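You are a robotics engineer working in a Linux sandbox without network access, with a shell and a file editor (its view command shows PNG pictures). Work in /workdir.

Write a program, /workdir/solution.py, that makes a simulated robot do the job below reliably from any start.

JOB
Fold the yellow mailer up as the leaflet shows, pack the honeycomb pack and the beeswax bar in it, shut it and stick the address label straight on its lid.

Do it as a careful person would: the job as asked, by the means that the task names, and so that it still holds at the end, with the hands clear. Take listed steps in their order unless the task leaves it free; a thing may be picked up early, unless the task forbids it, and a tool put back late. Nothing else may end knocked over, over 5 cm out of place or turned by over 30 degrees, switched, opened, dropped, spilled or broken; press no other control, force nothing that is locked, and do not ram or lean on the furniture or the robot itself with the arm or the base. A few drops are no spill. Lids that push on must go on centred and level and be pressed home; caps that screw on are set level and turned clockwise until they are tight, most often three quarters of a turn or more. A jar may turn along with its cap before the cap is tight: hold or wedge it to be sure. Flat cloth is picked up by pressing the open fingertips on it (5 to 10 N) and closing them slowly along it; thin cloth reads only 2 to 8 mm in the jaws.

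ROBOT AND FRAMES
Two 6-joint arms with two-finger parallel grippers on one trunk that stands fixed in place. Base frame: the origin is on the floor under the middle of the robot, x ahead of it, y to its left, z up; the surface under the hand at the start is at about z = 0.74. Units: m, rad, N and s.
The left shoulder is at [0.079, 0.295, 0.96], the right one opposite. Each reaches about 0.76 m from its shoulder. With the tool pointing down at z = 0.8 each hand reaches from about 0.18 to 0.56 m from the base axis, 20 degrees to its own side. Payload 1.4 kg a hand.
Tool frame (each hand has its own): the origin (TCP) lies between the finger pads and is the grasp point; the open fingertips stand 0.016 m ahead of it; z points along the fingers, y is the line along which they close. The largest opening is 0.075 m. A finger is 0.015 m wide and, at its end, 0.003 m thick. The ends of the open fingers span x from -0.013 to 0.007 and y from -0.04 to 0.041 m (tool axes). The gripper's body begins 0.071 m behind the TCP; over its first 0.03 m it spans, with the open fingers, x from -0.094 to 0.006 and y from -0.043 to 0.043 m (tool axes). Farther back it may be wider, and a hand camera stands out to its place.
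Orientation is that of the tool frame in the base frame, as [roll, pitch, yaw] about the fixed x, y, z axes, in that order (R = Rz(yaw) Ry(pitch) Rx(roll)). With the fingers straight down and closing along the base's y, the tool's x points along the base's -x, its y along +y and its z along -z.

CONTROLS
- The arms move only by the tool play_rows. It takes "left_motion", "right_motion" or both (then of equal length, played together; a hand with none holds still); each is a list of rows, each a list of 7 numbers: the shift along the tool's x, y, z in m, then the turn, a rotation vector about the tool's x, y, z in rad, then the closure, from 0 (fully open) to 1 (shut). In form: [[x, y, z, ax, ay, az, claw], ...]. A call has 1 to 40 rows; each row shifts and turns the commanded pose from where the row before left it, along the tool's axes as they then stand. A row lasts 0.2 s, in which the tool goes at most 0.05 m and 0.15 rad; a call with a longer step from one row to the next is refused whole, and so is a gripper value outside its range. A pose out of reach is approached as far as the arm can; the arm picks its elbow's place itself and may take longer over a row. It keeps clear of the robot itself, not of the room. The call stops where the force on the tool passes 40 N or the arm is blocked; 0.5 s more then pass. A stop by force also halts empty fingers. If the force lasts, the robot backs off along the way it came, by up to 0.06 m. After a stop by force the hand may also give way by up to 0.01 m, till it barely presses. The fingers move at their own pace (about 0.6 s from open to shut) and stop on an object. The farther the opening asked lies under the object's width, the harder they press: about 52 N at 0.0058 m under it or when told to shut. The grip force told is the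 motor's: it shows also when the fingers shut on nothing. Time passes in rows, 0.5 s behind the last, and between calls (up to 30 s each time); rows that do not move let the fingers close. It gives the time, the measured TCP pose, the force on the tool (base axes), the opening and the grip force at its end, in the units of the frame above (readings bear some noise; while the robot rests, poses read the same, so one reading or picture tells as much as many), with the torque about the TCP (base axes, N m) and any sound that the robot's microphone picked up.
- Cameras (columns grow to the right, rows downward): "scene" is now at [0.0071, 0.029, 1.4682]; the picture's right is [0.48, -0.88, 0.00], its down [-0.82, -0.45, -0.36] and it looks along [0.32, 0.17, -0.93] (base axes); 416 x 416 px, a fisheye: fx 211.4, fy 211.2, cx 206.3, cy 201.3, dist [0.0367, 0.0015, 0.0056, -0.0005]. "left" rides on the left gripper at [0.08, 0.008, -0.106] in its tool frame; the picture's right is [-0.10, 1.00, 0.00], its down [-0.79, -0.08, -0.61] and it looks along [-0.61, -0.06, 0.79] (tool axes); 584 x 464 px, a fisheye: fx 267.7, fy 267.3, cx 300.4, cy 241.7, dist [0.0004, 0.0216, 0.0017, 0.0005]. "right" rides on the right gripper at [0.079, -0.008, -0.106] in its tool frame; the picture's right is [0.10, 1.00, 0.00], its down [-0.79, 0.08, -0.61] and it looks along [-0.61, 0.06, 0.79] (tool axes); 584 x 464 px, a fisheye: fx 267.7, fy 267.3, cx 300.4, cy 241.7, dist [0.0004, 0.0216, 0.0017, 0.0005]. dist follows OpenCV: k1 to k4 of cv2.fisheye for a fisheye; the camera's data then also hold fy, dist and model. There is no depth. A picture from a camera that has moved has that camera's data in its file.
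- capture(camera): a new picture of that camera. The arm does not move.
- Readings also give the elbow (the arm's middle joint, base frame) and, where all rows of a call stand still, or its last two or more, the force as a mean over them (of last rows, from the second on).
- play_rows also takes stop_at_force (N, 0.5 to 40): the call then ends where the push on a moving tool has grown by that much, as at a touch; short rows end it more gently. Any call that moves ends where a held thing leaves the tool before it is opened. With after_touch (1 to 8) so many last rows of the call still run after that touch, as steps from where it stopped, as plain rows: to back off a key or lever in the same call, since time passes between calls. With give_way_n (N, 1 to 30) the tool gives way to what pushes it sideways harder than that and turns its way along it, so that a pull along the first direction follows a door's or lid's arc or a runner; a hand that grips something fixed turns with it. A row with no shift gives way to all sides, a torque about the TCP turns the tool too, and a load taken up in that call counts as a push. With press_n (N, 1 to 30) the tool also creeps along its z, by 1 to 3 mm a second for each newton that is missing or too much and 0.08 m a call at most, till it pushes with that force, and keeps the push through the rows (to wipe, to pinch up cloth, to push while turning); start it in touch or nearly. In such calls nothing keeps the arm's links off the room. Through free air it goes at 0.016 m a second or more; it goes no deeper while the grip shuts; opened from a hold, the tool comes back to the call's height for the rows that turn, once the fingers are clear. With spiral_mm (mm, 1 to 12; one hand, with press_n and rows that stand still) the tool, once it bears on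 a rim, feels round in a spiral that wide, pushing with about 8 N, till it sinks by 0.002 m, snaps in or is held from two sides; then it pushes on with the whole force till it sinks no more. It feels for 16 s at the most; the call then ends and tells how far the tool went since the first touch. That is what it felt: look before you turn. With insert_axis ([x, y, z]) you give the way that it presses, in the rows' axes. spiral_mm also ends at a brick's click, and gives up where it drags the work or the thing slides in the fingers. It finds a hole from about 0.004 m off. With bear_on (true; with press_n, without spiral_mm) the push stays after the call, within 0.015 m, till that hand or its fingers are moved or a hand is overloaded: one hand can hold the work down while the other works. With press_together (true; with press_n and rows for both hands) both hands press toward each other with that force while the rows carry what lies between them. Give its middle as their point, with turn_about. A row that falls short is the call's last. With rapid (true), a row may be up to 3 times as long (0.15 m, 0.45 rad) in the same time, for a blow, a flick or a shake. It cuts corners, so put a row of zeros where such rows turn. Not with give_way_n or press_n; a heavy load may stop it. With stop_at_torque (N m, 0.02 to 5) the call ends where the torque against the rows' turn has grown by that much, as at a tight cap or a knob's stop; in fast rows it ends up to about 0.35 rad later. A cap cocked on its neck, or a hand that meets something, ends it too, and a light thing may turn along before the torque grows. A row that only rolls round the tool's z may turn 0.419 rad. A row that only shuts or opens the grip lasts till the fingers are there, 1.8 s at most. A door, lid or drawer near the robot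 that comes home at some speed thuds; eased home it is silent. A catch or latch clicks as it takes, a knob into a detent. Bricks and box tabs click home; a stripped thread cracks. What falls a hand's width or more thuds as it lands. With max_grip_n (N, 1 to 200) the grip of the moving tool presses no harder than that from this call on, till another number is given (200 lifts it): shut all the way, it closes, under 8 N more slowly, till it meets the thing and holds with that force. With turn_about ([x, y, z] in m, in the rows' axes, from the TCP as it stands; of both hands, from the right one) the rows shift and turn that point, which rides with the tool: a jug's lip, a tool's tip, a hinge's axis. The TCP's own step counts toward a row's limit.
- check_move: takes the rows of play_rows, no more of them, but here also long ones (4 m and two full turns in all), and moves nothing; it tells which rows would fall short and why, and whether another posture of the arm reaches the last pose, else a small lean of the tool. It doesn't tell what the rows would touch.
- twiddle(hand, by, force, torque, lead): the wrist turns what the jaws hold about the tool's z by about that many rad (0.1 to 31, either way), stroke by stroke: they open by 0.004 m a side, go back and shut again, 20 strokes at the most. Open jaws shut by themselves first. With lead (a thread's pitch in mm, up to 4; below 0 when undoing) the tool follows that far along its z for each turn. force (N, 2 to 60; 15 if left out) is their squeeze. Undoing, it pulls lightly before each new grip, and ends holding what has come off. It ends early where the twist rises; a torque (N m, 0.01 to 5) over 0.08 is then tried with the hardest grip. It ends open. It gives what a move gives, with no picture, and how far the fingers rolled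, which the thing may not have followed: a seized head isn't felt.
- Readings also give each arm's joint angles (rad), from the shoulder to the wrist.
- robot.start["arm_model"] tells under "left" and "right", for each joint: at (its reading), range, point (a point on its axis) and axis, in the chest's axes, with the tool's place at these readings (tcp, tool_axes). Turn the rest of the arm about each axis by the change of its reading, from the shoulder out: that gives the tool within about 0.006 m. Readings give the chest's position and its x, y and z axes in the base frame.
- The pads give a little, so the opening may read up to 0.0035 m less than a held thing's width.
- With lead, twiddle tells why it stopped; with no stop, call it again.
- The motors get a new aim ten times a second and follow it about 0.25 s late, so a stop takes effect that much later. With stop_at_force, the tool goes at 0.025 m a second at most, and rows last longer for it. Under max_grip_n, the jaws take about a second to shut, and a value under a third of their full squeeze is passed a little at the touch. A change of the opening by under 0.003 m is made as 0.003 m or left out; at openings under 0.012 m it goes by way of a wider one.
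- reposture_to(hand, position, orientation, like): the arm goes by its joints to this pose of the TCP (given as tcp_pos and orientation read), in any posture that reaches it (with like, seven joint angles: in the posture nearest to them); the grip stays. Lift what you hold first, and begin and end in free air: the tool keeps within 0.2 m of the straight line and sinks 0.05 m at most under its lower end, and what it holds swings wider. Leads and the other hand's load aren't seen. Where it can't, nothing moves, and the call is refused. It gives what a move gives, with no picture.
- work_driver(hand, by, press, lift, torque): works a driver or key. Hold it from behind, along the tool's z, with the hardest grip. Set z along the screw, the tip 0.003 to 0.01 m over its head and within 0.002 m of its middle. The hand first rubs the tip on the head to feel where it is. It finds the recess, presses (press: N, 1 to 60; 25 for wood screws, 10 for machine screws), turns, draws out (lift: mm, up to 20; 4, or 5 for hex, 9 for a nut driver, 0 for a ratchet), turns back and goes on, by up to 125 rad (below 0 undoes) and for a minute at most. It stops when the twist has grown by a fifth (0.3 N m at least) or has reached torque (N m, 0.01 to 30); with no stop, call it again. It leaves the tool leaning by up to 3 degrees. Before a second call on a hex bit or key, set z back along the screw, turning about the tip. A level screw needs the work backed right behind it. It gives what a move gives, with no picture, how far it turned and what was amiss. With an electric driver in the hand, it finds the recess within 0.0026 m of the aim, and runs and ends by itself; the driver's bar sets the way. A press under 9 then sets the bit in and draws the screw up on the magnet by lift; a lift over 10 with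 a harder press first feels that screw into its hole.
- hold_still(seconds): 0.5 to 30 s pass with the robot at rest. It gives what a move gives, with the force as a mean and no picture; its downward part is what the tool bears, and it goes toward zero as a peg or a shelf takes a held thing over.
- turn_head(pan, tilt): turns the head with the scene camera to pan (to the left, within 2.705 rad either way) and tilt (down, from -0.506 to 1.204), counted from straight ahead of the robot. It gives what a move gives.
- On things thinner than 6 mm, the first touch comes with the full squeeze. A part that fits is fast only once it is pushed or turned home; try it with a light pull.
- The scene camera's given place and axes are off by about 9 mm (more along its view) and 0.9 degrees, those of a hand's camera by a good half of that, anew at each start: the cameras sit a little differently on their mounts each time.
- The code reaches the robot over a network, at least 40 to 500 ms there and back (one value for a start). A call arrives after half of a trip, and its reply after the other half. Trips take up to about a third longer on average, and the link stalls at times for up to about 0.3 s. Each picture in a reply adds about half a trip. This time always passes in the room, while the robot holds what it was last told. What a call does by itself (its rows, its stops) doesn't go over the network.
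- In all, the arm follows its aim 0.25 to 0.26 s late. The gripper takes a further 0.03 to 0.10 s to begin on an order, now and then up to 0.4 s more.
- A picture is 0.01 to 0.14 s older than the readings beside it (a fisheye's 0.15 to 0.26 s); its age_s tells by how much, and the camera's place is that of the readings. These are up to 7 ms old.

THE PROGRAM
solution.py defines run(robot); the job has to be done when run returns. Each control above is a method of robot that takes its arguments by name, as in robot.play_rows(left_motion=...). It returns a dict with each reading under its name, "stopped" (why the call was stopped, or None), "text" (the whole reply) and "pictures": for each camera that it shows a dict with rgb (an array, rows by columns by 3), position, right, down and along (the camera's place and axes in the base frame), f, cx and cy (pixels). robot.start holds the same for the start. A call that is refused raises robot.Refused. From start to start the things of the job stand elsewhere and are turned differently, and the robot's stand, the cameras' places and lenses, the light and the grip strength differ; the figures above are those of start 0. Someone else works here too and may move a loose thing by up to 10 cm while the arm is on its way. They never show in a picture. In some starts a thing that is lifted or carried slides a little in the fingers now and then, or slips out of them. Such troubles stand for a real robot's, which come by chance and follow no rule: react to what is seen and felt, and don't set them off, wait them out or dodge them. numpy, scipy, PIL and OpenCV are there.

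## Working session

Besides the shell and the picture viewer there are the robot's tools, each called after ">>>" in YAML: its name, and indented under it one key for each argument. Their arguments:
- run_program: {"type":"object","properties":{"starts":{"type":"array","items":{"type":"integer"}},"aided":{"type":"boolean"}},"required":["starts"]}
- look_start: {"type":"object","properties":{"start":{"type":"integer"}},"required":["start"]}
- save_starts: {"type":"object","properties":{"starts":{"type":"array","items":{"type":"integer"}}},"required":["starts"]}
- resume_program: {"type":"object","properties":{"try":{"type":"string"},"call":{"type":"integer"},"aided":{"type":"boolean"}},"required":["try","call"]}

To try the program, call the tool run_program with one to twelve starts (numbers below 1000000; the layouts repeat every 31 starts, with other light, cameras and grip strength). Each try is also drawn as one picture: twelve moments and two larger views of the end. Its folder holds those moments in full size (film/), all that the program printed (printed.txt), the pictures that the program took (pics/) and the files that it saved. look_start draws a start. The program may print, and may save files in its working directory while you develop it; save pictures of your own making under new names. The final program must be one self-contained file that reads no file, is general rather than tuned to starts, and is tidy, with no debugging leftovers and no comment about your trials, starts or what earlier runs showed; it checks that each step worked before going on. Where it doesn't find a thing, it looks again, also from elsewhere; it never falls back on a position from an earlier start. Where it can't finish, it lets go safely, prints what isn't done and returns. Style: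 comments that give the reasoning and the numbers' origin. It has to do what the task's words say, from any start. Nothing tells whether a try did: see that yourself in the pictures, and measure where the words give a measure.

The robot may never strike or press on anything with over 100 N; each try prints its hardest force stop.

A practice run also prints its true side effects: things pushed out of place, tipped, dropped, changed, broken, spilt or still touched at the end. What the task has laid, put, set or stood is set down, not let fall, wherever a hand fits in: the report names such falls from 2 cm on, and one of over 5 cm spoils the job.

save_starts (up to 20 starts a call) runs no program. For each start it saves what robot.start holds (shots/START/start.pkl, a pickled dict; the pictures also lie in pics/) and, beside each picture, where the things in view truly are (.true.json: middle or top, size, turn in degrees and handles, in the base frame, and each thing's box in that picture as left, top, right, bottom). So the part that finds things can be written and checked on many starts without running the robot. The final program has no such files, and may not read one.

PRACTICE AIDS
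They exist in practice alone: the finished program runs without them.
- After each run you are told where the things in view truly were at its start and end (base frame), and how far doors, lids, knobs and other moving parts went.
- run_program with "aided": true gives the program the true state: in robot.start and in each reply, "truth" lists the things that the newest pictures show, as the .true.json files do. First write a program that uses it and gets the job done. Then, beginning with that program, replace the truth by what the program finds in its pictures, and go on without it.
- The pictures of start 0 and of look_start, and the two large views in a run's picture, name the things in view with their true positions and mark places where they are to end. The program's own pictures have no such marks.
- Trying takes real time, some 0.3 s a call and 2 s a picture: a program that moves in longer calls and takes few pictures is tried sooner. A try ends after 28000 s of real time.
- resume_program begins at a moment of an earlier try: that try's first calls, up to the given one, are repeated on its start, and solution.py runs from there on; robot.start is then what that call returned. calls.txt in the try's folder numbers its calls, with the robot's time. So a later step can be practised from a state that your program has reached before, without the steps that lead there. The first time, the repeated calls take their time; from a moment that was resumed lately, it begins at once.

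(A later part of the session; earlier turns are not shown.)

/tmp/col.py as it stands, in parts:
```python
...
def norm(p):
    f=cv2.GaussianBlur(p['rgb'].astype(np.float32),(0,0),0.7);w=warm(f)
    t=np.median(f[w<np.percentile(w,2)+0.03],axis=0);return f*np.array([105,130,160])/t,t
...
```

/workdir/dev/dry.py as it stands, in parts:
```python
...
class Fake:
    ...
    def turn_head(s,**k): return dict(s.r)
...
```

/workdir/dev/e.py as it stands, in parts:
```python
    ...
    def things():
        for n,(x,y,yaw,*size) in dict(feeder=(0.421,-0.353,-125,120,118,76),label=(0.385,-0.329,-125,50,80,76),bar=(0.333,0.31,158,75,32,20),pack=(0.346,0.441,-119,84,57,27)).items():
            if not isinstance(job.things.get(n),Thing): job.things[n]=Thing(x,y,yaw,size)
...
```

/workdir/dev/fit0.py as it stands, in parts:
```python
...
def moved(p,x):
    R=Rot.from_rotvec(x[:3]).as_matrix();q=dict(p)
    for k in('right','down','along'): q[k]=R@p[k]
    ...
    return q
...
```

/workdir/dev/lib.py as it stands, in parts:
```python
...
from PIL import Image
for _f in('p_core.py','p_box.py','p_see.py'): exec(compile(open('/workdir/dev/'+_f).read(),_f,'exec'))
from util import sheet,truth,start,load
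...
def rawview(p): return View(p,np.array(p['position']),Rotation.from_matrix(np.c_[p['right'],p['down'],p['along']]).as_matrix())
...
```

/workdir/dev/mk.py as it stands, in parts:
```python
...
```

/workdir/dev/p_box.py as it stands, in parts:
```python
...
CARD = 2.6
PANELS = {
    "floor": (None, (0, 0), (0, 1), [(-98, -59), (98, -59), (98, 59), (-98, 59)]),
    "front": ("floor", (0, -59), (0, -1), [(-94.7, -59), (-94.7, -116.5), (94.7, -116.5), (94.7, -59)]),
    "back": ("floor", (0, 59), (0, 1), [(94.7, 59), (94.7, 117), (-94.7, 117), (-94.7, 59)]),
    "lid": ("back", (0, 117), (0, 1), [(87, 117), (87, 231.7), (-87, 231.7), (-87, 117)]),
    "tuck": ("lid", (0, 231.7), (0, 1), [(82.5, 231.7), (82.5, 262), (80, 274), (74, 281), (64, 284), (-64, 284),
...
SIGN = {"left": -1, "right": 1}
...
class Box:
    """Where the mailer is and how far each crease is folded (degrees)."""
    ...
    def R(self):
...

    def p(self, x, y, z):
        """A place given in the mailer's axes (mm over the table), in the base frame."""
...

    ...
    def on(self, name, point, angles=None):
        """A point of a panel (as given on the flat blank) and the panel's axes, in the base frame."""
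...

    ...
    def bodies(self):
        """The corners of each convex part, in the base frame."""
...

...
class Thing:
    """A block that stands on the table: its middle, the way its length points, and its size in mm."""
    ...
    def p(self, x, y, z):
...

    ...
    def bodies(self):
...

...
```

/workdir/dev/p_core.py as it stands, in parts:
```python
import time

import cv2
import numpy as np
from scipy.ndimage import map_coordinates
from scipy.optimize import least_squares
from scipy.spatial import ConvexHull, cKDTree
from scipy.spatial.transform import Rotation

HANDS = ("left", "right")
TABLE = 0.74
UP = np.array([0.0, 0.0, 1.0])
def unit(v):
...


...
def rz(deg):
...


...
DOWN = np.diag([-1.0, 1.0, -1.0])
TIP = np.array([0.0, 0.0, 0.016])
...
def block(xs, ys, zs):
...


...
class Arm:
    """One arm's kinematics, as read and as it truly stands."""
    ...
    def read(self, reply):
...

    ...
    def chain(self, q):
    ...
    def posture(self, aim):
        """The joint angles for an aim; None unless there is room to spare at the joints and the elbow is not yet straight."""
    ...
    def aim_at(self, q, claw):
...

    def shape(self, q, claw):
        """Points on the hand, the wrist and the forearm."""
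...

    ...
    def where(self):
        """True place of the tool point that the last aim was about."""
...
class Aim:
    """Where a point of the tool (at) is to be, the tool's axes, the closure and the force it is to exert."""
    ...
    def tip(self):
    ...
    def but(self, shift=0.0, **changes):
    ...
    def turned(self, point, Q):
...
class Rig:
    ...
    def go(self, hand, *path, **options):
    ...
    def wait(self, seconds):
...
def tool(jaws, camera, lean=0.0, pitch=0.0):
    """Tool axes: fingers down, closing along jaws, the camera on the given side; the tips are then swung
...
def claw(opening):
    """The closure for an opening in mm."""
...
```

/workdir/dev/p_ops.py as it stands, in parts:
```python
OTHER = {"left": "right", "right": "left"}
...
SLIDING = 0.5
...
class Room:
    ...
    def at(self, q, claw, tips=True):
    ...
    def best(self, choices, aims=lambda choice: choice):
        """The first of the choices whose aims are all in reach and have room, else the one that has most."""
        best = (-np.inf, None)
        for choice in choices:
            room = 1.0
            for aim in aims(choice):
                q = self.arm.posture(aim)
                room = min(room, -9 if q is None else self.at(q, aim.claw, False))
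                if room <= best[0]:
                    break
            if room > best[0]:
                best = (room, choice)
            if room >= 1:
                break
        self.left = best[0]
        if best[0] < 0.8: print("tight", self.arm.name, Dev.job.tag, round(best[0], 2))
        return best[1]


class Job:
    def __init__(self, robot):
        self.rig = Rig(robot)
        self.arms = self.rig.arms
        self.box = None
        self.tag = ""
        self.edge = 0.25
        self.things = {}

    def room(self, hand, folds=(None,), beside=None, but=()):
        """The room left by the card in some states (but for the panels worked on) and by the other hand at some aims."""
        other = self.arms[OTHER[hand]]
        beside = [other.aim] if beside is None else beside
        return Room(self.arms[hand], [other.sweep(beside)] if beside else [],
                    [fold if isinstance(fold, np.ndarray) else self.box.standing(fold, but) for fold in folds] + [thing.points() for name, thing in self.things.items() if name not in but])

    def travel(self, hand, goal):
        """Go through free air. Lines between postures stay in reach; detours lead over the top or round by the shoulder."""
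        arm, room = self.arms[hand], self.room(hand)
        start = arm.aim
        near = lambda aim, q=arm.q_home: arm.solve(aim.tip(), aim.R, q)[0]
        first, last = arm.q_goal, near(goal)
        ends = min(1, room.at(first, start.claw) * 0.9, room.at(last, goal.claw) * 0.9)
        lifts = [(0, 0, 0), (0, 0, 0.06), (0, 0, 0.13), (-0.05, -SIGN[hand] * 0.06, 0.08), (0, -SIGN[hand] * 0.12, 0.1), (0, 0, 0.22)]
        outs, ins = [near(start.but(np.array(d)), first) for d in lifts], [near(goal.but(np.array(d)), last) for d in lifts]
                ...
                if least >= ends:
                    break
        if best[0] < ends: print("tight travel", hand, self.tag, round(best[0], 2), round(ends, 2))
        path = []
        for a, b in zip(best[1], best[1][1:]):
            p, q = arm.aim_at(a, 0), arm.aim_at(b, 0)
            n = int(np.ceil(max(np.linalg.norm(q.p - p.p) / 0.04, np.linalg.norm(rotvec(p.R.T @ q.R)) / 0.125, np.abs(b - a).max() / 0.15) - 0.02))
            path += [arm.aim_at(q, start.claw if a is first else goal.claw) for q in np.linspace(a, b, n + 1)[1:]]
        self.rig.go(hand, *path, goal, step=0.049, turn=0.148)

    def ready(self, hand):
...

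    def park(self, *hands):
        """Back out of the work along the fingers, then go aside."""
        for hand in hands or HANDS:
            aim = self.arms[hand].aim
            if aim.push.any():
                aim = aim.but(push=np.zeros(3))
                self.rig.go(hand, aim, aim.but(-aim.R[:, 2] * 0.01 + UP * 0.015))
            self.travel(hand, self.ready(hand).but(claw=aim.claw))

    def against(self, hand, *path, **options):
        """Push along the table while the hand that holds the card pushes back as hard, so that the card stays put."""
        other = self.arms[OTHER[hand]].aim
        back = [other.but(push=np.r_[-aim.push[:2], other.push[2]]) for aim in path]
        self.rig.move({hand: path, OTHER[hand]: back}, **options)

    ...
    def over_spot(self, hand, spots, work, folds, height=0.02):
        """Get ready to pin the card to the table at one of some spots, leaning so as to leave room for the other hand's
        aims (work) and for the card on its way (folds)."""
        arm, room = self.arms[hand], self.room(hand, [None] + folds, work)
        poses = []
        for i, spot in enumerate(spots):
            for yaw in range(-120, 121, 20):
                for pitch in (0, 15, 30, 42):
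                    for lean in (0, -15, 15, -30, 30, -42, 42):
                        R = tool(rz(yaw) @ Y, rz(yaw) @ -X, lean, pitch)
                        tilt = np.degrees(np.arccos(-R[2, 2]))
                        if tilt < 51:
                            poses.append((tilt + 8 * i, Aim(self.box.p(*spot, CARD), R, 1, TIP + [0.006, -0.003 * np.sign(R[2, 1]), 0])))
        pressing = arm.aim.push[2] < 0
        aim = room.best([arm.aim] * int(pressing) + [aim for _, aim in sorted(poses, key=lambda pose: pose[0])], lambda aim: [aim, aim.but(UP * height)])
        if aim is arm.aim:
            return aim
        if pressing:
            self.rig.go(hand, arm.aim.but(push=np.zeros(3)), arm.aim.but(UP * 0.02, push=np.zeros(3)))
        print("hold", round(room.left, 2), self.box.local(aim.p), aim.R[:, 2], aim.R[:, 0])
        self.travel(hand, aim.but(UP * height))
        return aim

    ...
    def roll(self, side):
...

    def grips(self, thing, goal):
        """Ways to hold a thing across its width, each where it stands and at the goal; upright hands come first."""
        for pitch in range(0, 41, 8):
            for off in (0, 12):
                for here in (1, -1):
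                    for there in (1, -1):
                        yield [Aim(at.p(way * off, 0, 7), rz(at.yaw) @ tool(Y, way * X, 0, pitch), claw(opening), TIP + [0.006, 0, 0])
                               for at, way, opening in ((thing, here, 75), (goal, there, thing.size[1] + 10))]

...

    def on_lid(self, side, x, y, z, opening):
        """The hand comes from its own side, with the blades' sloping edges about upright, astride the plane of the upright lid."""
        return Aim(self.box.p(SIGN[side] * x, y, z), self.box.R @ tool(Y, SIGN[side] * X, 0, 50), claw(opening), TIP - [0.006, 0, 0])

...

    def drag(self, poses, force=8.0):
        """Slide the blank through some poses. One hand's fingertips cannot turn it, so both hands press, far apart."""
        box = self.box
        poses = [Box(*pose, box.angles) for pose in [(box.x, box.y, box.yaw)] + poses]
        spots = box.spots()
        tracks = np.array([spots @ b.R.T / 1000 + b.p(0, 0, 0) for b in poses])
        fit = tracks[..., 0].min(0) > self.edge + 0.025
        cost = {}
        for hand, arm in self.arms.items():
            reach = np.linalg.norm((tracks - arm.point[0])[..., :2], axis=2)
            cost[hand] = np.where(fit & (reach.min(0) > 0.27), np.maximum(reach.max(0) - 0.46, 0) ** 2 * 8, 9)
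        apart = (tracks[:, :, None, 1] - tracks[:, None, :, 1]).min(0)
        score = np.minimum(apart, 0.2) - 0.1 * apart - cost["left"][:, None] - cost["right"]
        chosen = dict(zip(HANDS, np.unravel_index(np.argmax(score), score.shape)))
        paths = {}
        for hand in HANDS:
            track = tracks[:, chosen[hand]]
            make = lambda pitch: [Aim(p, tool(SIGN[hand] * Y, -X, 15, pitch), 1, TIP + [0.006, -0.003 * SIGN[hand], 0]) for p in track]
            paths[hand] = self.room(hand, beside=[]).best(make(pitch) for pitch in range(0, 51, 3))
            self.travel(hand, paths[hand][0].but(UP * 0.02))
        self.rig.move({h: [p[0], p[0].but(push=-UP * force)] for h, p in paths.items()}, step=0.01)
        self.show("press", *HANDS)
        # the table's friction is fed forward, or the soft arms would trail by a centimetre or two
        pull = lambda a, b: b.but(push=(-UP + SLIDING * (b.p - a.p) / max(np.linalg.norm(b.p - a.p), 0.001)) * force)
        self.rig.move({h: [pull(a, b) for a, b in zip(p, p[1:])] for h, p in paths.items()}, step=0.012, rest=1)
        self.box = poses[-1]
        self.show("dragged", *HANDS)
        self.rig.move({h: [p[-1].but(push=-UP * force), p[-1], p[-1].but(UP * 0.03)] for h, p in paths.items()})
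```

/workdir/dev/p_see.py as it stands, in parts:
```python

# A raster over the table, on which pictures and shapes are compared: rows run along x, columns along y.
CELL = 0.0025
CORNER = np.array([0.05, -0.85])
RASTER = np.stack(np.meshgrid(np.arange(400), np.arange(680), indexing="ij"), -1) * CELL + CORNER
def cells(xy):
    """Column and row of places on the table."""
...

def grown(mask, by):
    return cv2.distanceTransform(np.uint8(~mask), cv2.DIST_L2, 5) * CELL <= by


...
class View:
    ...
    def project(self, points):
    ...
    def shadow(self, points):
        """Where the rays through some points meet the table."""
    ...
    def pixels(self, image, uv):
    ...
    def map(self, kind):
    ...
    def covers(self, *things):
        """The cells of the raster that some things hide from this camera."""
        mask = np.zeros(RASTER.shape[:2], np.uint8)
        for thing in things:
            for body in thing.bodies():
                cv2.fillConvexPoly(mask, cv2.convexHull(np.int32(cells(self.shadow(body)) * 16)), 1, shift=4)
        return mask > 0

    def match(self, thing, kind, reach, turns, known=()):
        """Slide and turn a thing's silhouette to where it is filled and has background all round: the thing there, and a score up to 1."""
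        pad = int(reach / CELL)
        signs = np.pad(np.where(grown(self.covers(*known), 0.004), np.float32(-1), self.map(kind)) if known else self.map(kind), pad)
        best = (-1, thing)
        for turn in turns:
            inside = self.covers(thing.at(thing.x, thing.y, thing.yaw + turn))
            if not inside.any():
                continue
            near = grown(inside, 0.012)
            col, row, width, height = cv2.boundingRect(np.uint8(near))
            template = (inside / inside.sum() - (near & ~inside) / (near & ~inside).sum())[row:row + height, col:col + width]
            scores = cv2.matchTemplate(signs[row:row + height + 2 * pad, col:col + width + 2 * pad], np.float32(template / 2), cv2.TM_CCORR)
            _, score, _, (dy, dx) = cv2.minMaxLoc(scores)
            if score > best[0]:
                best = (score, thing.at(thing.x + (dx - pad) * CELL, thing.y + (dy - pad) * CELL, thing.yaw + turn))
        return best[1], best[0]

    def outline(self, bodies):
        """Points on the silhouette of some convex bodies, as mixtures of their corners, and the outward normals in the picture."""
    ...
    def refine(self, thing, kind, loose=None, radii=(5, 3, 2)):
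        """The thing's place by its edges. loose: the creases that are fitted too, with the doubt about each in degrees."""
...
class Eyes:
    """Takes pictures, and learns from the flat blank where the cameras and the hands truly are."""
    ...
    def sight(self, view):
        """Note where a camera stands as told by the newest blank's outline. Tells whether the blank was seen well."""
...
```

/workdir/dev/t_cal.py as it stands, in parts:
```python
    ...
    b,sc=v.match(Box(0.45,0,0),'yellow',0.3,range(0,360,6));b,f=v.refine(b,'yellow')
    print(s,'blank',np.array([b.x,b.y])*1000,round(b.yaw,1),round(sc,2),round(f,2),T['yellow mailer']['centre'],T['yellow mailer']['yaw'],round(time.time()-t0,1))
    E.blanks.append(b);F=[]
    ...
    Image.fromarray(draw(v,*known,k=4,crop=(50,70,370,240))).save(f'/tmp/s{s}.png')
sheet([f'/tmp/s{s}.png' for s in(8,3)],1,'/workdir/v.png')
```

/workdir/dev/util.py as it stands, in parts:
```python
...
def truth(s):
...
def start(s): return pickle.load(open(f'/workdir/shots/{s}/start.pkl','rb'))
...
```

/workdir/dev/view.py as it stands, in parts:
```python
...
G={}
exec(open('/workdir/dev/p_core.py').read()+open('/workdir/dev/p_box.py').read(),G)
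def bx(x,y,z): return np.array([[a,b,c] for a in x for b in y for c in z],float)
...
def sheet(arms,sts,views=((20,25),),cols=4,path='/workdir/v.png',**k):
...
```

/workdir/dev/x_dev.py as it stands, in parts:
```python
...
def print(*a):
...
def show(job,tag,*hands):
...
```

```bash
cd /workdir/dev; cat > t_edge.py <<'EOF'
from lib import *
ims=[]
for s in range(31):
    st=start(s);T=truth(s);tab=np.zeros(RASTER.shape[:2],bool)
    v=rawview(st['pictures']['scene']);tm=T['yellow mailer'];tb=Box(*tm['centre'][:2],tm['yaw'])
    b,sc=v.match(tb,'yellow',0.04,range(-4,5,2));b,f=v.refine(b,'yellow')
    P=np.dstack([RASTER,np.full(RASTER.shape[:2],TABLE)]);P=(P-tb.p(0,0,0))@tb.R@b.R.T+b.p(0,0,0)
    im=v.pixels(v.lens['rgb'],v.project(P));tab=v.pixels(v.signs['yellow'],v.project(P))<-.5
    tab=cv2.morphologyEx(np.uint8(tab),cv2.MORPH_OPEN,np.ones((5,5)));e=[RASTER[np.argmax(tab[:,c0:c0+60].any(1)),0,0] for c0 in(210,310,410)]
    print(s,np.int32(np.array(e)*1000),end='; ')
    for x in(0.3,0.6): im[int((x-CORNER[0])/CELL),::2]=(255,0,0)
    for y in(0,0.3,0.6,-0.3): im[::2,int((y-CORNER[1])/CELL)]=(255,0,0)
    im=np.ascontiguousarray(im[30:340,120:660][::-1,::-1]);cv2.putText(im,str(s),(480,40),0,1.2,(0,0,0),3);ims.append(im)
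sheet(ims,5,'/workdir/v.png',0.6)
EOF
python3 t_edge.py
```

```text
0 [212 215 217]; 1 [190 192 195]; 2 [310 652 320]; 3 [307 312 310]; 4 [210 212 212]; 5 [215 215 217]; 6 [260 262 262]; 7 [210 217 215]; 8 [212 322 215]; 9 [262 265 260]; 10 [262 265 480]; 11 [702 310 310]; 12 [190 190 187]; 13 [180 180 182]; 14 [312 312 317]; 15 [207 212 215]; 16 [215 217 215]; 17 [215 607 215]; 18 [207 212 215]; 19 [262 265 270]; 20 [267 270 267]; 21 [210 212 212]; 22 [195 195 192]; 23 [212 212 210]; 24 [265 322 267]; 25 [262 267 267]; 26 [190 192 192]; 27 [205 557 217]; 28 [192 192 190]; 29 [212 212 215]; 30 [262 267 262]; 
```

View /workdir/v.png

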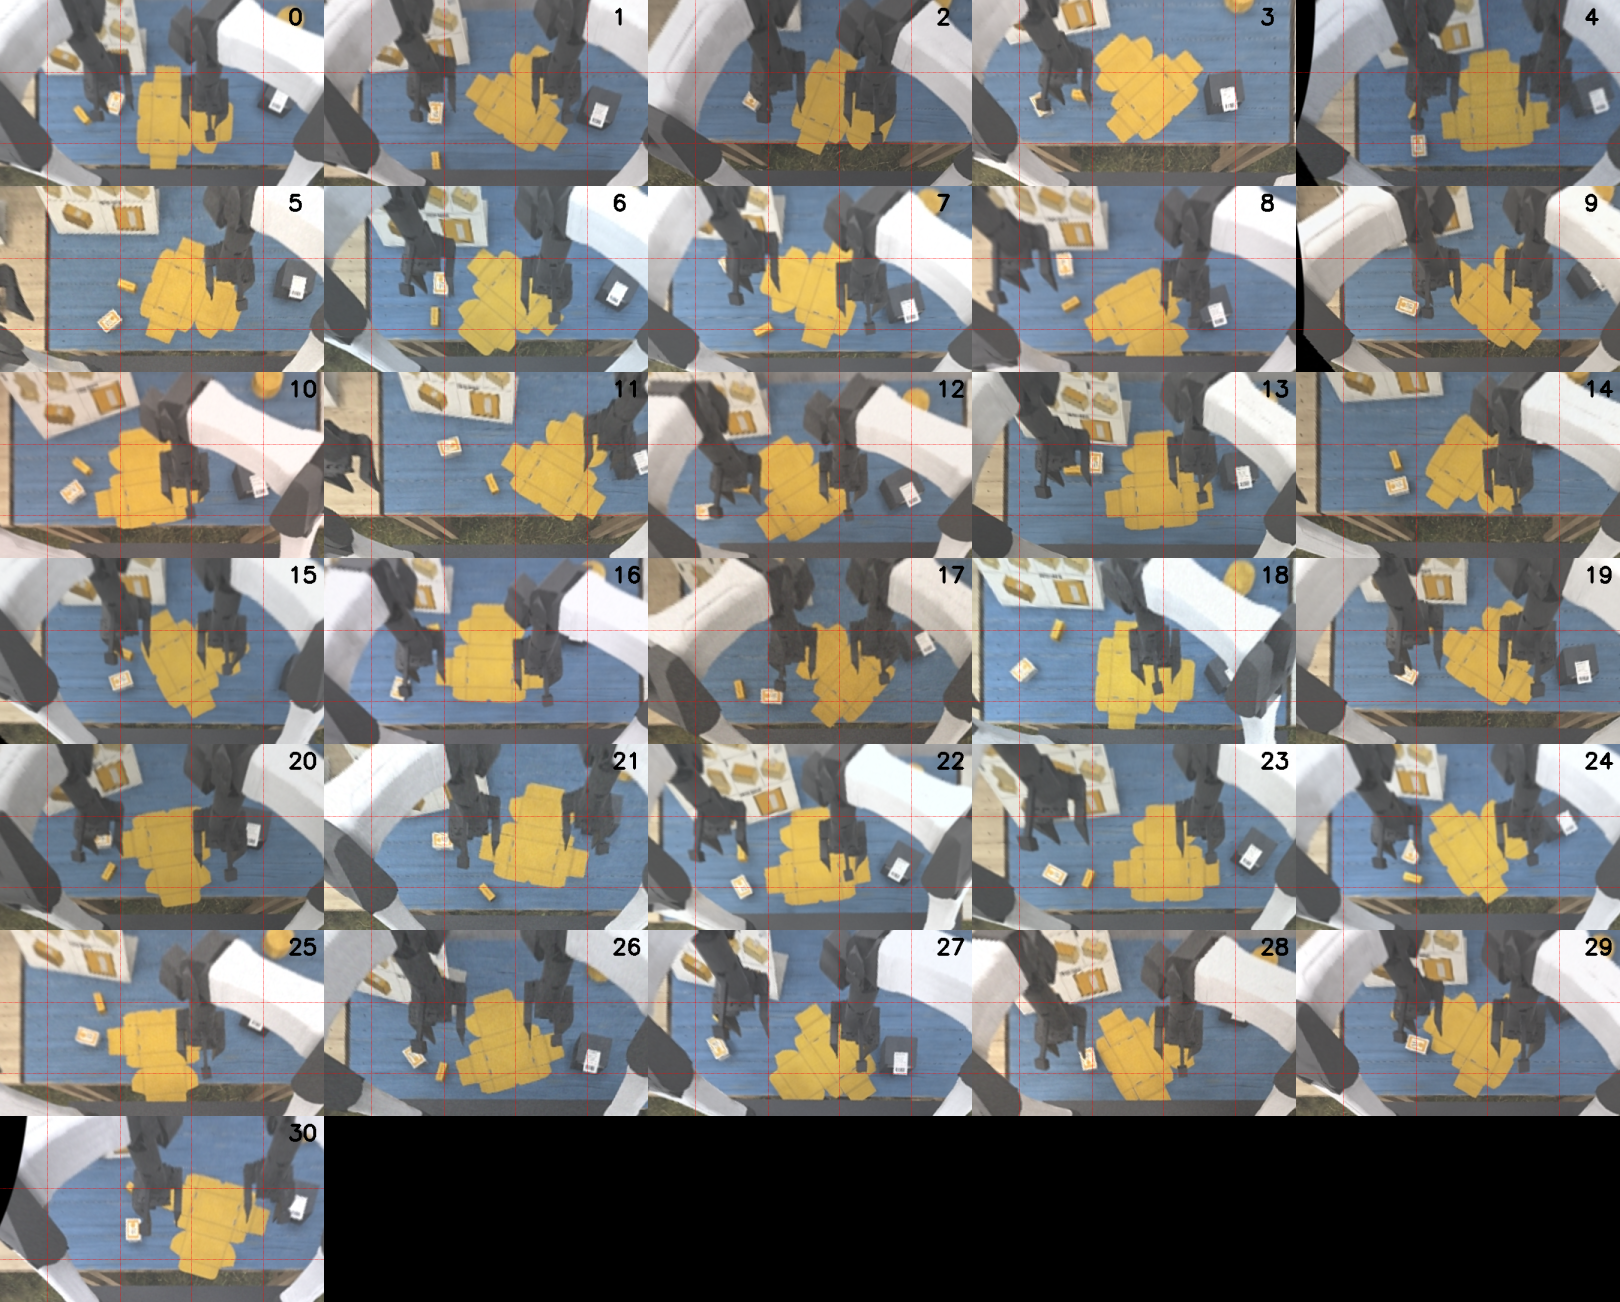

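```bash
cd /workdir/dev
python3 - <<'EOF'
s=open('p_see.py').read()
s=s.replace('''def grown(mask, by):
    return cv2.distanceTransform(np.uint8(~mask), cv2.DIST_L2, 5) * CELL <= by
''','''def fill(shapes):
    """The cells inside some convex shapes, each given by points on the table."""
    mask = np.zeros(RASTER.shape[:2], np.uint8)
    for shape in shapes:
        cv2.fillConvexPoly(mask, cv2.convexHull(np.int32(cells(shape[:, :2]) * 16)), 1, shift=4)
    return mask > 0


def distance(mask):
    return np.minimum(cv2.distanceTransform(np.uint8(~mask), cv2.DIST_L2, 5) * CELL, 9)


def grown(mask, by):
    return distance(mask) <= by
''')
a=s.index('        mask = np.zeros(RASTER.shape[:2], np.uint8)\n        for thing in');b=s.index('    def match(')
s=s[:a]+'        return fill(self.shadow(body) for thing in things for body in thing.bodies())\n\n'+s[b:]
open('p_see.py','w').write(s)
EOF
cat > p_plan.py <<'EOF'


def patches(*rectangles):
    """Points 10 mm apart over some rectangles (x from, x to, y from, y to)."""
    return np.vstack([block(np.linspace(x0, x1, int(abs(x1 - x0) / 10) + 2), np.linspace(y0, y1, int((y1 - y0) / 10) + 2), [0])
                      for x0, x1, y0, y1 in rectangles])


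def look_up(image, points):
    col, row = np.moveaxis(np.round(cells(points[..., :2])).astype(int), -1, 0)
    return image[np.clip(row, 0, image.shape[0] - 1), np.clip(col, 0, image.shape[1] - 1)]


def placed(points, box):
    return points @ box.R.T / 1000 + box.p(0, 0, 0)


# The room that each part of the work takes, in the mailer's axes: the card, and the parts of a hand that are lower than the
# feeder's top (on the right) or the goods' (on the left). The figures follow from the hand's shape and its aims.
BLANK = np.vstack([np.linspace([*a, 0], [*b, 0], 5) for *_, outline in PANELS.values() for a, b in zip(outline, outline[1:] + outline[:1])])
FLAT_WORK = np.r_[BLANK, patches((218, 264, -10, 95), (140, 213, 60, 185), (-272, -218, -45, 50), (-190, -140, 60, 145))]
ROLL_WORK = patches((-130, 330, -65, 60), (220, 300, -168, -65))
LID_WORK = patches((-150, 150, -90, 90))
# The blank turns about a point 50 mm behind the floor's middle, where its enclosing circle is least.
PIVOT = np.array([0, 50, 0])


class Table:
    """The table's top and what stands on it besides the things of the job, as the scene camera shows it."""

    def __init__(self, view, known):
        opened = lambda mask: grown(~grown(~mask, 0.007), 0.007)
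        blue = view.map("yellow") < -0.5
        _, parts, stats, _ = cv2.connectedComponentsWithStats(np.uint8(opened(blue)))
        top = fill([RASTER[blue & (parts > 0) & (stats[parts, cv2.CC_STAT_AREA] * CELL ** 2 > 0.01)]])
        self.inside = distance(~top)
        # card may hang over the front edge; behind the table's middle, whatever is not blue may be the leaflet
        self.other = opened(~blue & ~grown(view.covers(*known), 0.012) & (top | (RASTER[..., 0] > 0.5)))
        rim = RASTER[::4, ::4][(self.other & grown(~self.other, 0.012) & (RASTER[..., 0] < 0.8))[::4, ::4]]
        self.wall = np.vstack([np.c_[rim, np.full(len(rim), TABLE + z)] for z in np.arange(0, 0.28, 0.012)])

    def points(self):
        return self.wall

    def clearance(self, things):
        return distance(self.other | fill(body for thing in things for body in thing.bodies()))

    def station(self, work, fixed, loose, near, spread):
        """A place for the mailer, its front toward the robot: near a wanted one, with room for the work and on the table."""
        free, goods = self.clearance(fixed), [distance(fill(thing.bodies())) for thing in loose]

        def cost(box):
            points = placed(work, box)
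            short = max(0.018 - look_up(free, points).min(), 0.025 - look_up(self.inside, box.p(0, -work[:, 1].clip(-81, 0).min() * -1, 0)), 0)
            return (np.sum(((np.array([box.x, box.y]) - near) / spread) ** 2) + (short / 0.004) ** 2 + 30 * np.mean(look_up(free, points) == 0) * 100
                    + sum(0.7 * (look_up(good, points).min() < 0.025) for good in goods))

        return min((Box(x, y, -90) for x in np.arange(0.38, 0.451, 0.005) for y in np.arange(-0.12, 0.261, 0.005)), key=cost)


class Route:
    """The cheapest ways to slide and turn the flat blank to a goal, on a grid of 2 cm and 10 degrees."""

    STEP = np.array([0.02, 0.02, 10])
    MOVES = np.array([move for move in np.ndindex(3, 3, 3) if move != (1, 1, 1)]) - 1
    # a turn of 10 degrees takes the fingertips about 3 cm
    LENGTHS = np.linalg.norm(MOVES * [0.02, 0.02, 0.03], axis=1)

    def __init__(self, table, fixed, loose, goal):
        self.goal, self.first = goal, np.r_[goal.p(*PIVOT)[:2], goal.yaw] - self.STEP * [10, 18, 0]
        free, goods = table.clearance(fixed), distance(fill(body for thing in loose for body in thing.bodies()))
        middles = (np.stack(np.meshgrid(range(21), range(37), indexing="ij"), -1) * 0.02 + self.first[:2])
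        cost = np.zeros((21, 37, 36))
        for k in range(36):
            points = middles[:, :, None] + ((BLANK - PIVOT) @ rz(goal.yaw + 10 * k).T)[:, :2] / 1000
            near = np.maximum(0.045 - look_up(free, points).min(2), 0) / 0.01
            hanging = np.maximum(np.mean(look_up(table.inside, points) == 0, 2) - 0.05, 0) / 0.05
            far = np.maximum(np.linalg.norm((middles - [0.43, 0]) * [1, 0.5], axis=2) - 0.08, 0) / 0.03
            cost[..., k] = 1 + near ** 3 + 1000 * np.mean(look_up(free, points) == 0, 2) + hanging ** 2 + far ** 2 + (look_up(goods, points).min(2) < 0.03)
        cost[[0, -1]] = cost[:, [0, -1]] = 1e6
        self.cost, self.togo = cost, np.full(cost.shape, np.inf)
        self.togo[10, 18, 0] = 0
        for _ in range(70):
            for move, length in zip(self.MOVES, self.LENGTHS):
                self.togo = np.minimum(self.togo, np.roll(self.togo, -move, (0, 1, 2)) + cost * length)

    def poses(self, box):
        """The blank's poses from where it is to the goal."""
        here = np.r_[box.p(*PIVOT)[:2], box.yaw]
        node, path = np.clip(np.round((here - self.first) / self.STEP).astype(int), [1, 1, -999], [19, 35, 999]), [here]
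        index = lambda node: tuple(np.transpose(node % self.cost.shape))
        while self.togo[index(node)] > 0:
            node = node + self.MOVES[np.argmin(self.togo[index(node + self.MOVES)] + self.cost[index(node)] * self.LENGTHS)]
            path.append(self.first + node * self.STEP)
        path = np.array(path[:max(len(path) - 1, 1)] + [self.first + node * self.STEP])
        path[1:-1] = (path[:-2] + path[1:-1] + path[2:]) / 3
        return [box.at(*(np.array([x, y]) - (rz(yaw) @ PIVOT)[:2] / 1000), yaw) for x, y, yaw in path]
EOF
sed -i 's/box.p(0, -work\[:, 1\].clip(-81, 0).min() \* -1, 0)/box.p(0, -81, 0)/' p_plan.py
sed -i "s/'p_see.py'/'p_see.py','p_plan.py'/" mk.py lib.py
python3 - <<'EOF'
s=open('/workdir/dev/p_ops.py').read()
a=s.index('class Job:');b=s.index('    def room(self')
s=s[:a]+'''class Unfinished(Exception):
    pass


# Of each thing: its size in mm, the height it lies at, its kind of colour, and the side of the table where the search begins.
THINGS = {"feeder": ((120, 112, 76), TABLE, "dark", -0.3), "label": ((50, 80, 0.2), TABLE + 0.0755, "white", -0.3),
          "pack": ((84, 57, 27), TABLE, "pale", 0.3), "bar": ((75, 32, 20), TABLE, "yellow", 0.3)}
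GOODS = ("bar", "pack")


def apart(a, b, symmetry=360):
    """How far two poses lie apart, in m and degrees."""
    return np.hypot(a.x - b.x, a.y - b.y), abs((a.yaw - b.yaw + symmetry / 2) % symmetry - symmetry / 2)


class Job:
    def __init__(self, robot):
        self.rig = Rig(robot)
        self.arms = self.rig.arms
        self.eyes = Eyes(self.rig)
        self.box = Box(0.45, 0, 0)
        self.tag = ""
        self.table = None
        self.things = {}

    def stow(self, *hands):
        """Take the hands out of the scene camera's view of the table."""
        for hand in hands or HANDS:
            self.lift_off(hand)
            self.travel(hand, Aim([0.22, -SIGN[hand] * 0.52, 0.97], rz(-SIGN[hand] * 40) @ DOWN, 1))

    def views(self):
        """Pictures to search in: as the robot stands, then with the hands out of the way, then with the head turned."""
        yield self.eyes.view()
        self.stow()
        yield self.eyes.view()
        for pan, tilt in ((0.5, 1.1), (-0.5, 1.1), (0, 0.9)):
            self.rig.robot.turn_head(pan=pan, tilt=tilt)
            self.rig.wait(0.5)
            view = self.eyes.view()
            self.rig.robot.turn_head(pan=0, tilt=1.2)
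            yield view

    def find_blank(self):
        for view in self.views():
            box, found = view.refine(view.match(self.box, "yellow", 0.35, range(0, 360, 6))[0], "yellow", radii=(8, 5, 3, 2))
            if found > 0.4:
                self.box = box
                return view
        raise Unfinished("the mailer was not found")

    def look(self):
        """Find the mailer anew: where it was, or else nearby, since it may have been moved."""
        loose = {name: 8 for name, angle in self.box.angles.items() if angle}
        for view in self.views():
            box, found = view.refine(self.box, "yellow", loose)
            other, better = view.refine(view.match(self.box, "yellow", 0.13, range(-35, 36, 5))[0], "yellow", loose)
            if better > 1.2 * found:
                box, found = other, better
            self.seen(view, box, found)
            if found > 0.25:
                self.view, self.box = view, self.box.at(box.x, box.y, box.yaw)
                return box
        raise Unfinished("the mailer was lost from sight")

    def spot(self, view, name, reach):
        """A thing's place in one picture, or None."""
        size, base, kind, side = THINGS[name]
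        known = [] if name == "label" else [self.box] + [thing for other, thing in self.things.items() if other not in (name, "table")]
        thing, _ = view.match(self.things.get(name, Thing(0.45, side, 0, size, base)), kind, reach, range(0, 180, 10), known)
        # the silhouette changes with the place, so it is drawn anew where the thing was found
        thing, score = view.match(thing, kind, 0.04, range(-8, 9, 4), known)
        thing, found = view.refine(thing, kind, radii=(5, 3, 2) if view.source[0] == "scene" else (12, 7, 4, 2))
        self.spotted(view, name, thing, score, found)
        return thing if score > 0.42 and found > 0.4 else None

    def find(self, name, view=None):
        for view in itertools.chain([view] if view else [], self.views()):
            thing = self.spot(view, name, 0.4)
            if thing:
                self.things[name] = thing
                return thing
        raise Unfinished(f"the {name} was not found")

    def survey(self):
        view = self.find_blank()
        self.things = {}
        for name in THINGS:
            self.find(name, view)
        self.things["table"] = self.table = Table(view, [self.box, *self.things.values()])

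    def viewpoints(self, hand, count):
        """Postures of many kinds from which a hand's camera sees the blank in the half of its picture that the fingers leave free."""
        arm, room, middle, chosen = self.arms[hand], self.room(hand), self.box.p(*PIVOT), []
        out = np.degrees(np.arctan2(*(middle - arm.point[0])[1::-1]))
        for turn, lean, pitch, back in qmc.Halton(4, seed=len(self.eyes.sights)).random(300):
            R = rz(out + 160 * turn - 80) @ tool(Y, -X, 70 * lean - 35, 45 * pitch)
            aim = Aim(middle - R @ (unit([-0.35, 0, 1]) * (0.22 + 0.11 * back) + [0.08, 0, -0.122]), R, 1)
            q = arm.posture(aim)
            if q is not None and aim.p[2] > TABLE + 0.07 and room.at(q, 1) >= 1:
                chosen.append((q, aim))
                if len(chosen) == count:
                    break
        while chosen:
            chosen.sort(key=lambda choice: np.abs(choice[0] - arm.q_goal).max())
            yield chosen.pop(0)[1]

    def calibrate(self, count):
        """The readings are some degrees off. The blank's known outline, seen from many postures, tells by how much."""
        eyes, todo = self.eyes, list(HANDS)
        self.stow()
        view = self.find_blank()
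        eyes.blanks.append(self.box)
        eyes.sight(view)
        for _ in range(5):
            hand, before, first = todo[0], self.box, len(eyes.sights)
            for aim in self.viewpoints(hand, count):
                self.travel(hand, aim, rest=1)
                eyes.sight(eyes.view(hand))
            self.stow(hand)
            view = self.find_blank()
            if np.all(np.less(apart(before, self.box), (0.004, 1))) and len(eyes.sights) >= first + count // 2:
                todo.pop(0)
            else:
                del eyes.sights[first:]
                eyes.blanks.append(self.box)
            eyes.sight(view)
            if not todo:
                eyes.calibrate()
                for arm in self.arms.values():
                    arm.aim = arm.aim_at(arm.q_goal, arm.aim.claw)
                self.box = eyes.blanks[-1]
                return
        raise Unfinished("the hands' cameras did not see the blank well")

    def make_room(self):
        """Choose where to work, and take goods that lie there or in the blank's way to the side."""
        fixed, loose, table = [self.things["feeder"], self.things["label"]], [self.things[name] for name in GOODS], self.table
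        flat = table.station(FLAT_WORK, fixed, loose, (0.4, 0), (0.03, 0.08))
        self.stations = [flat, table.station(ROLL_WORK, fixed, [], (flat.x, flat.y), (0.03, 0.05)), table.station(LID_WORK, fixed, [], (0.39, 0.07), (0.02, 0.02))]
        self.route = Route(table, fixed, loose, flat)
        print("stations", [(round(b.x, 3), round(b.y, 3)) for b in self.stations])

    def clear_way(self):
        """Goods that lie where the blank or the hands have to go are set down farther out."""
        used = [body for box in self.route.poses(self.box) for body in box.bodies()]
        used += [placed(work, box) for work, box in zip((FLAT_WORK[len(BLANK):], ROLL_WORK, LID_WORK), self.stations)]
        used, shoulder = distance(fill(used)), self.arms["left"].point[0, :2]
        for name in sorted(GOODS, key=lambda name: -self.things[name].y):
            thing = self.things[name]
            if look_up(used, thing.points()).min() < 0.012:
                others = self.table.clearance([other for key, other in self.things.items() if key not in (name, "table")])
                room = np.minimum.reduce([used - 0.07, others - 0.08, self.table.inside - 0.065, np.zeros_like(used)])
                reach = np.maximum(np.abs(np.linalg.norm(RASTER - shoulder, axis=2) - 0.35) - 0.06, 0) + np.maximum(0.29 - RASTER[..., 0], 0)
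                cost = 20 * (reach - room) + np.linalg.norm(RASTER - [thing.x, thing.y], axis=2)
                self.shift(name, thing.at(*RASTER.reshape(-1, 2)[cost.argmin()], 0), 0.015)

    def bring(self):
        """Slide the blank to its station, stroke by stroke."""
        for _ in range(14):
            if np.all(np.less(apart(self.box, self.stations[0]), (0.007, 2))):
                return
            self.clear_way()
            poses = self.route.poses(self.box)
            # the rest of the way in equal strokes of up to 60 degrees or 18 cm
            strokes = int(np.ceil((len(poses) - 1) / 6))
            self.drag(poses[:int(np.ceil((len(poses) - 1) / strokes)) + 1])
            self.look()
        raise Unfinished("the blank could not be slid into place")

'''+s[b:]
s=s.replace("def travel(self, hand, goal):","def travel(self, hand, goal, rest=0):").replace("self.rig.go(hand, *path, goal, step=0.049, turn=0.148)","self.rig.go(hand, *path, goal, step=0.049, turn=0.148, rest=rest)")
a=s.index('    def park(self');b=s.index('    def against(')
s=s[:a]+'''    def lift_off(self, hand):
        aim = self.arms[hand].aim
        if aim.push.any():
            aim = aim.but(push=np.zeros(3))
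            self.rig.go(hand, aim, aim.but(-aim.R[:, 2] * 0.01 + UP * 0.015))

    def park(self, *hands):
        for hand in hands or HANDS:
            self.lift_off(hand)
            self.travel(hand, self.ready(hand).but(claw=self.arms[hand].aim.claw))

'''+s[b:]
a=s.index('    def grips(self');b=s.index('    def on_lid(')
s=s[:a]+'''    def grips(self, thing, opening):
        """Ways to hold a thing across its width, by pitch and by the side the camera is on."""
        return {(pitch, way): Aim(thing.p(0, 0, 7), rz(thing.yaw) @ tool(Y, way * X, 0, pitch), claw(opening), TIP + [0.006, 0, 0])
                for pitch in range(0, 41, 8) for way in (1, -1)}

    def pressing(self, points):
        """Ways to press on some points with the shut fingertips, upright hands first."""
        poses = []
        for yaw in range(-120, 121, 20):
            for pitch in (0, 15, 30, 42):
                for lean in (0, -15, 15, -30, 30, -42, 42):
                    R = tool(rz(yaw) @ Y, rz(yaw) @ -X, lean, pitch)
                    if R[2, 2] < -0.63:
                        poses.append([Aim(p, R, 1, TIP + [0.006, -0.003 * np.sign(R[2, 1]), 0]) for p in points])
        return sorted(poses, key=lambda aims: round(aims[0].R[2, 2], 3))

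    def nudge(self, name):
        """Draw a thing that no grip reaches toward the middle of the left arm's range, with a fingertip on its top."""
        thing, shoulder = self.things[name], self.arms["left"].point[0]
        top = thing.p(0, 0, thing.size[2])
        free = self.table.clearance([self.box] + [other for key, other in self.things.items() if key not in (name, "table")])
        ends = [top + rz(turn) @ X * far for turn in range(0, 360, 15) for far in (0.05, 0.08, 0.11)]
        end = min(ends, key=lambda p: abs(np.linalg.norm((p - shoulder)[:2]) - 0.37) + 0.1 * np.linalg.norm(p - top)
                  + 5 * max(0.05 - look_up(np.minimum(free, self.table.inside), np.linspace(top, p, 8)[3:]).min(), 0))
        aims = self.room("left", but=[name]).best(self.pressing([top + UP * 0.025, top, end, end + UP * 0.025]))
        if aims is None:
            raise Unfinished(f"the {name} lies out of reach")
        push = 6 * (SLIDING * unit(end - top) - UP)
        self.travel("left", aims[0])
        self.rig.go("left", aims[1], aims[1].but(push=-UP * 6), aims[1].but(push=push), aims[2].but(push=push), aims[2].but(push=-UP * 6), *aims[2:], step=0.012)
        self.things[name] = thing.at(*end[:2], thing.yaw)
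        self.show("nudged", "left")

    def take(self, name, goal, over):
        """Grip a thing so that it can be put at the goal. Gives the aim for that, or None."""
        arm, thing = self.arms["left"], self.things[name]
        takes, puts = self.grips(thing, 75), self.grips(goal, thing.size[1] + 10)
        room = self.room("left", but=[name])
        choice = room.best(((a, b) for a in takes for b in puts if a[0] == b[0]),
                           lambda c: [takes[c[0]], puts[c[1]], takes[c[0]].but(UP * 0.045), puts[c[1]].but(UP * over)])
        if room.left < 0.3:
            self.nudge(name)
            return None
        print("grip", choice)
        # a last look from just above, since the thing may have been moved meanwhile
        self.travel("left", takes[choice[0]].but(UP * 0.045), rest=1)
        seen = self.spot(self.eyes.view("left"), name, 0.04)
        if seen is None or np.any(np.greater(apart(seen, thing, 180), (0.02, 15))):
            return None
        seen.yaw = thing.yaw + (seen.yaw - thing.yaw + 90) % 180 - 90
        take = self.grips(seen, 75)[choice[0]]
        self.rig.go("left", take.but(UP * 0.04), take, step=0.012, rest=1)
        self.rig.go("left", take.but(claw=1), rest=5, max_grip_n=25)
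        self.show("taken", "left")
        if abs(arm.width * 1000 - thing.size[1] + 2) > 5:
            self.rig.go("left", take, take, take, take.but(UP * 0.045), step=0.015, max_grip_n=200)
            return None
        del self.things[name]
        arm.load = (seen.points() - take.tip()) @ take.R + TIP
        return puts[choice[1]]

    def shift(self, name, goal, over):
        """Set a thing down at a goal, coming from a height over it."""
        arm = self.arms["left"]
        holds = lambda: arm.width * 1000 > goal.size[1] - 7
        for _ in range(6):
            put = self.take(name, goal, over)
            if put:
                self.rig.go("left", arm.aim.but(UP * 0.015), step=0.012)
                if holds():
                    self.travel("left", put.but(UP * over, claw=1))
                    self.show("over", "left")
                if holds():
                    self.rig.go("left", put.but(UP * 0.012, claw=1), step=0.015)
                    self.rig.go("left", put.but(claw=1), step=0.005, rest=1)
                    self.show("down", "left")
                arm.load = Arm.load
                if holds():
                    self.things[name] = goal
                    self.rig.go("left", put, rest=2, max_grip_n=200)
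                    self.rig.go("left", put.but(UP * max(over, 0.04)), step=0.015)
                    return
                self.rig.go("left", arm.aim.but(UP * 0.04), max_grip_n=200)
            self.stow("left")
            self.find(name)
        raise Unfinished(f"the {name} could not be moved")

    def pack(self):
        for name, x in (("bar", 42), ("pack", -30)):
            spot = self.box.p(x, 4, CARD)
            self.shift(name, Thing(*spot[:2], self.box.yaw + 90, self.things[name].size, spot[2]), 0.072)

'''+s[b:]
a=s.index('    def drag(self')
s=s[:a]+'''    def drag(self, poses, force=8.0):
        """Slide the blank through some poses. One hand's fingertips cannot turn it, so both hands press, far apart."""
        spots = self.box.spots()
        tracks = np.array([placed(spots, box) for box in poses])
        free = self.table.clearance([self.things["feeder"], self.things["label"]])
        spare = np.minimum(look_up(self.table.inside, tracks).min(0) - 0.02, look_up(free, tracks).min(0) - 0.09)
        cost = {}
        for hand, arm in self.arms.items():
            reach = np.linalg.norm((tracks - arm.point[0])[..., :2], axis=2)
            cost[hand] = np.maximum(reach.max(0) - 0.46, 0) ** 2 * 8 - 10 * np.minimum.reduce([spare, reach.min(0) - 0.27, tracks[..., 0].min(0) - 0.28, spare * 0])
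        between = (tracks[:, :, None, 1] - tracks[:, None, :, 1]).min(0)
        score = np.minimum(between, 0.22) - 0.1 * between - cost["left"][:, None] - cost["right"]
        chosen = dict(zip(HANDS, np.unravel_index(np.argmax(score), score.shape)))
        paths = {}
        for hand in HANDS:
            make = lambda pitch: [Aim(p, tool(SIGN[hand] * Y, -X, 15, pitch), 1, TIP + [0.006, -0.003 * SIGN[hand], 0]) for p in tracks[:, chosen[hand]]]
            paths[hand] = self.room(hand, beside=[]).best(make(pitch) for pitch in range(0, 51, 3))
        # the hand that is in the other's way goes first
        for hand in sorted(HANDS, key=lambda hand: np.linalg.norm(self.arms[hand].aim.p - paths[OTHER[hand]][0].p)):
            self.travel(hand, paths[hand][0].but(UP * 0.02))
        self.look()
        if np.any(np.greater(apart(self.box, poses[0]), (0.008, 3))):
            return
        self.rig.move({h: [p[0], p[0].but(push=-UP * force)] for h, p in paths.items()}, step=0.01)
        self.show("press", *HANDS)
        # the table's friction is fed forward, or the soft arms would trail by a centimetre or two
        pull = lambda a, b: b.but(push=(-UP + SLIDING * (b.p - a.p) / max(np.linalg.norm(b.p - a.p), 0.001)) * force)
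        self.rig.move({h: [pull(a, b) for a, b in zip(p, p[1:])] for h, p in paths.items()}, step=0.012, rest=1)
        self.box = poses[-1]
        self.show("dragged", *HANDS)
        for _ in range(2):
            self.rig.move({h: [arm.aim.but((paths[h][-1].p - arm.where()) * [1, 1, 0])] for h, arm in self.arms.items()}, step=0.008, rest=1)
            self.show("steered", *HANDS)
        self.rig.move({h: [p[-1].but(push=-UP * force), p[-1], p[-1].but(UP * 0.03)] for h, p in paths.items()})
'''
s=s.replace("""        poses = []
        for i, spot in enumerate(spots):
            for yaw in range(-120, 121, 20):
                for pitch in (0, 15, 30, 42):
                    for lean in (0, -15, 15, -30, 30, -42, 42):
                        R = tool(rz(yaw) @ Y, rz(yaw) @ -X, lean, pitch)
                        tilt = np.degrees(np.arccos(-R[2, 2]))
                        if tilt < 51:
                            poses.append((tilt + 8 * i, Aim(self.box.p(*spot, CARD), R, 1, TIP + [0.006, -0.003 * np.sign(R[2, 1]), 0])))
""","""        poses = [(np.degrees(np.arccos(-aim.R[2, 2])) + 8 * i, aim) for aims in self.pressing([self.box.p(*spot, CARD) for spot in spots]) for i, aim in enumerate(aims)]
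""")
s=s.replace("""        best = (-np.inf, None)
        for choice in choices:""","""        best = (-5, None)
        for choice in choices:""")
open('/workdir/dev/p_ops.py','w').write(s)
s=open('/workdir/dev/p_core.py').read()
s=s.replace("import time\n","import itertools\nimport time\n").replace("from scipy.ndimage import map_coordinates\nfrom scipy.optimize import least_squares\n","").replace("import Rotation\n","import Rotation\nfrom scipy.stats import qmc\n")
open('/workdir/dev/p_core.py','w').write(s)
EOF
```

```text
(no output)
```

```bash
cd /workdir/dev; ls ../runs/048_start23/pics/*.png | head -20 | xargs -n1 basename | tr '\n' ' '; cut -c1-200 ../runs/048_start23/log.txt | head -40; python3 -c "
from lib import *
f=sorted(glob.glob('/workdir/runs/048_start23/pics/*left.png'));g=sorted(glob.glob('/workdir/runs/046_start23/pics/*left.png'))
sheet([g[0],g[2],g[3],f[0],f[3],f[-1]],3,'/workdir/v.png',0.85)"
```

```text
326_left.png 329_left.png 331_left.png 333_left.png 335_left.png 338_left.png 340_left.png 342_left.png 344_left.png 346_left.png 348_left.png 352_left.png 355_left.png 359_left.png 361_left.png == lay 561.4 267 0
in hand [-1.   5.2 26. ]
[[ 0.   1.  -0. ]
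 [ 0.9 -0.1 -0.5]
 [-0.5  0.  -0.9]]
1 over r:[ 22.1  -8.7 122.2] lag[ 1.1 -1.2 -0.2] F[-3.1 -0.3 -0.1] w0.2 g50
   label [ 19.9   7.9 103. ] 0 45 [ 75. 131.]
2 touch r:[ 22.8  -7.8 107.9] lag[ 1.8 -0.3  0.6] F[ 3.3 -1.4  1. ] w0.2 g50
   label [20.8  9.  89. ] 0 45 [ 62. 117.]
3 z25 r:[ 21.1 -19.8  86.3] lag[ 0.1  0.4 -0.2] F[-0.8  0.5  1.5] w0.2 g50
   label [20.   4.9 78. ] 0 23 [61. 95.]
4 z10 r:[ 21.4 -24.2  71.9] lag[0.4 0.9 0.4] F[0.4 1.2 2. ] w0.2 g50
   label [20.1  2.9 71. ] 0 0 [62. 81.]
6 dab l:[10.9 23.9 58.8] lag[-4.1 -0.1 -2.7] F[ 0.7  1.5 12.4] w0.0 g38 r:[ 21.5 -24.1  72.1] lag[0.5 0.9 0.6] F[0.3 0.7 1.2] w0.2 g50 lid=91 tuck=88
   label [20.1  2.9 70. ] 0 9 [59. 81.]
7 open r:[ 22.2 -20.8  74.2] lag[ 1.2  0.4 -1.9] F[ 0.5 -0.1 -2.2]
   label [20.2  0.9 69. ] 0 9 [59. 79.]
8 back8 r:[ 20.  -27.9  74.3] lag[-1.   1.3 -1.8] F[-3.9  1.  -2.2] l:[10.9 23.6 58.8] lag[-4.1 -0.4 -2.7] F[ 1.3  0.4 12.6] w0.0 g38
   label [20.2  0.9 68. ] 0 13 [59. 76.]
9 back16 r:[ 20.8 -36.8  73.9] lag[-0.2  0.4 -2.2] F[-3.6  1.3 -2. ] l:[10.9 23.6 58.8] lag[-4.1 -0.4 -2.7] F[-0.4  2.1 12.3] w0.0 g39
   label [20.3 -0.1 64. ] 0 8 [59. 70.]
10 back26 r:[ 20.4 -46.7  73.8] lag[-0.6  0.5 -2.3] F[ 1.2  0.7 -0.7] l:[10.9 23.5 58.8] lag[-4.1 -0.5 -2.7] F[ 0.2  0.3 11.8] w0.0 g38
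   label [20.4 -1.1 62. ] 0 6 [59. 65.]
11 back40 r:[ 20.1 -61.   73.2] lag[-0.9  0.3 -2.9] F[-2.6  0.6 -1.4] l:[10.9 23.5 58.8] lag[-4.1 -0.5 -2.7] F[ 0.3  0.4 11.9] w0.0 g39
   label [20.4 -1.1 61. ] 0 4 [59. 63.]
13 off l:[13.6 25.5 80.7] lag[-1.4  1.5 -0.8] F[ 0.2  0.7 -2.6] w0.0 g39
   label [20.4 -1.1 59. ] 0 2 [57. 61.]
15 dab-28 l:[  7.4 -30.8  57.6] lag[-7.6 -2.8 -3.9] F[0.8 1.9 7.3] w0.0 g39
   label [20.4 -1.1 59. ] 0 2 [57. 61.]
18 dab-3 l:[ 9.6 -6.  58.3] lag[-5.4 -3.  -3.2] F[0.4 0.9 8.4] w0.0 g39
   label [20.4 -1.1 59. ] 0 2 [57. 61.]
19 end l:[13.7 -1.1 80. ] lag[-1.3  1.9 -1.5] F[ 0.4  0.  -1.4] w0.0 g39
   label [20.4 -1.1 59. ] 0 2 [57. 61.]
```

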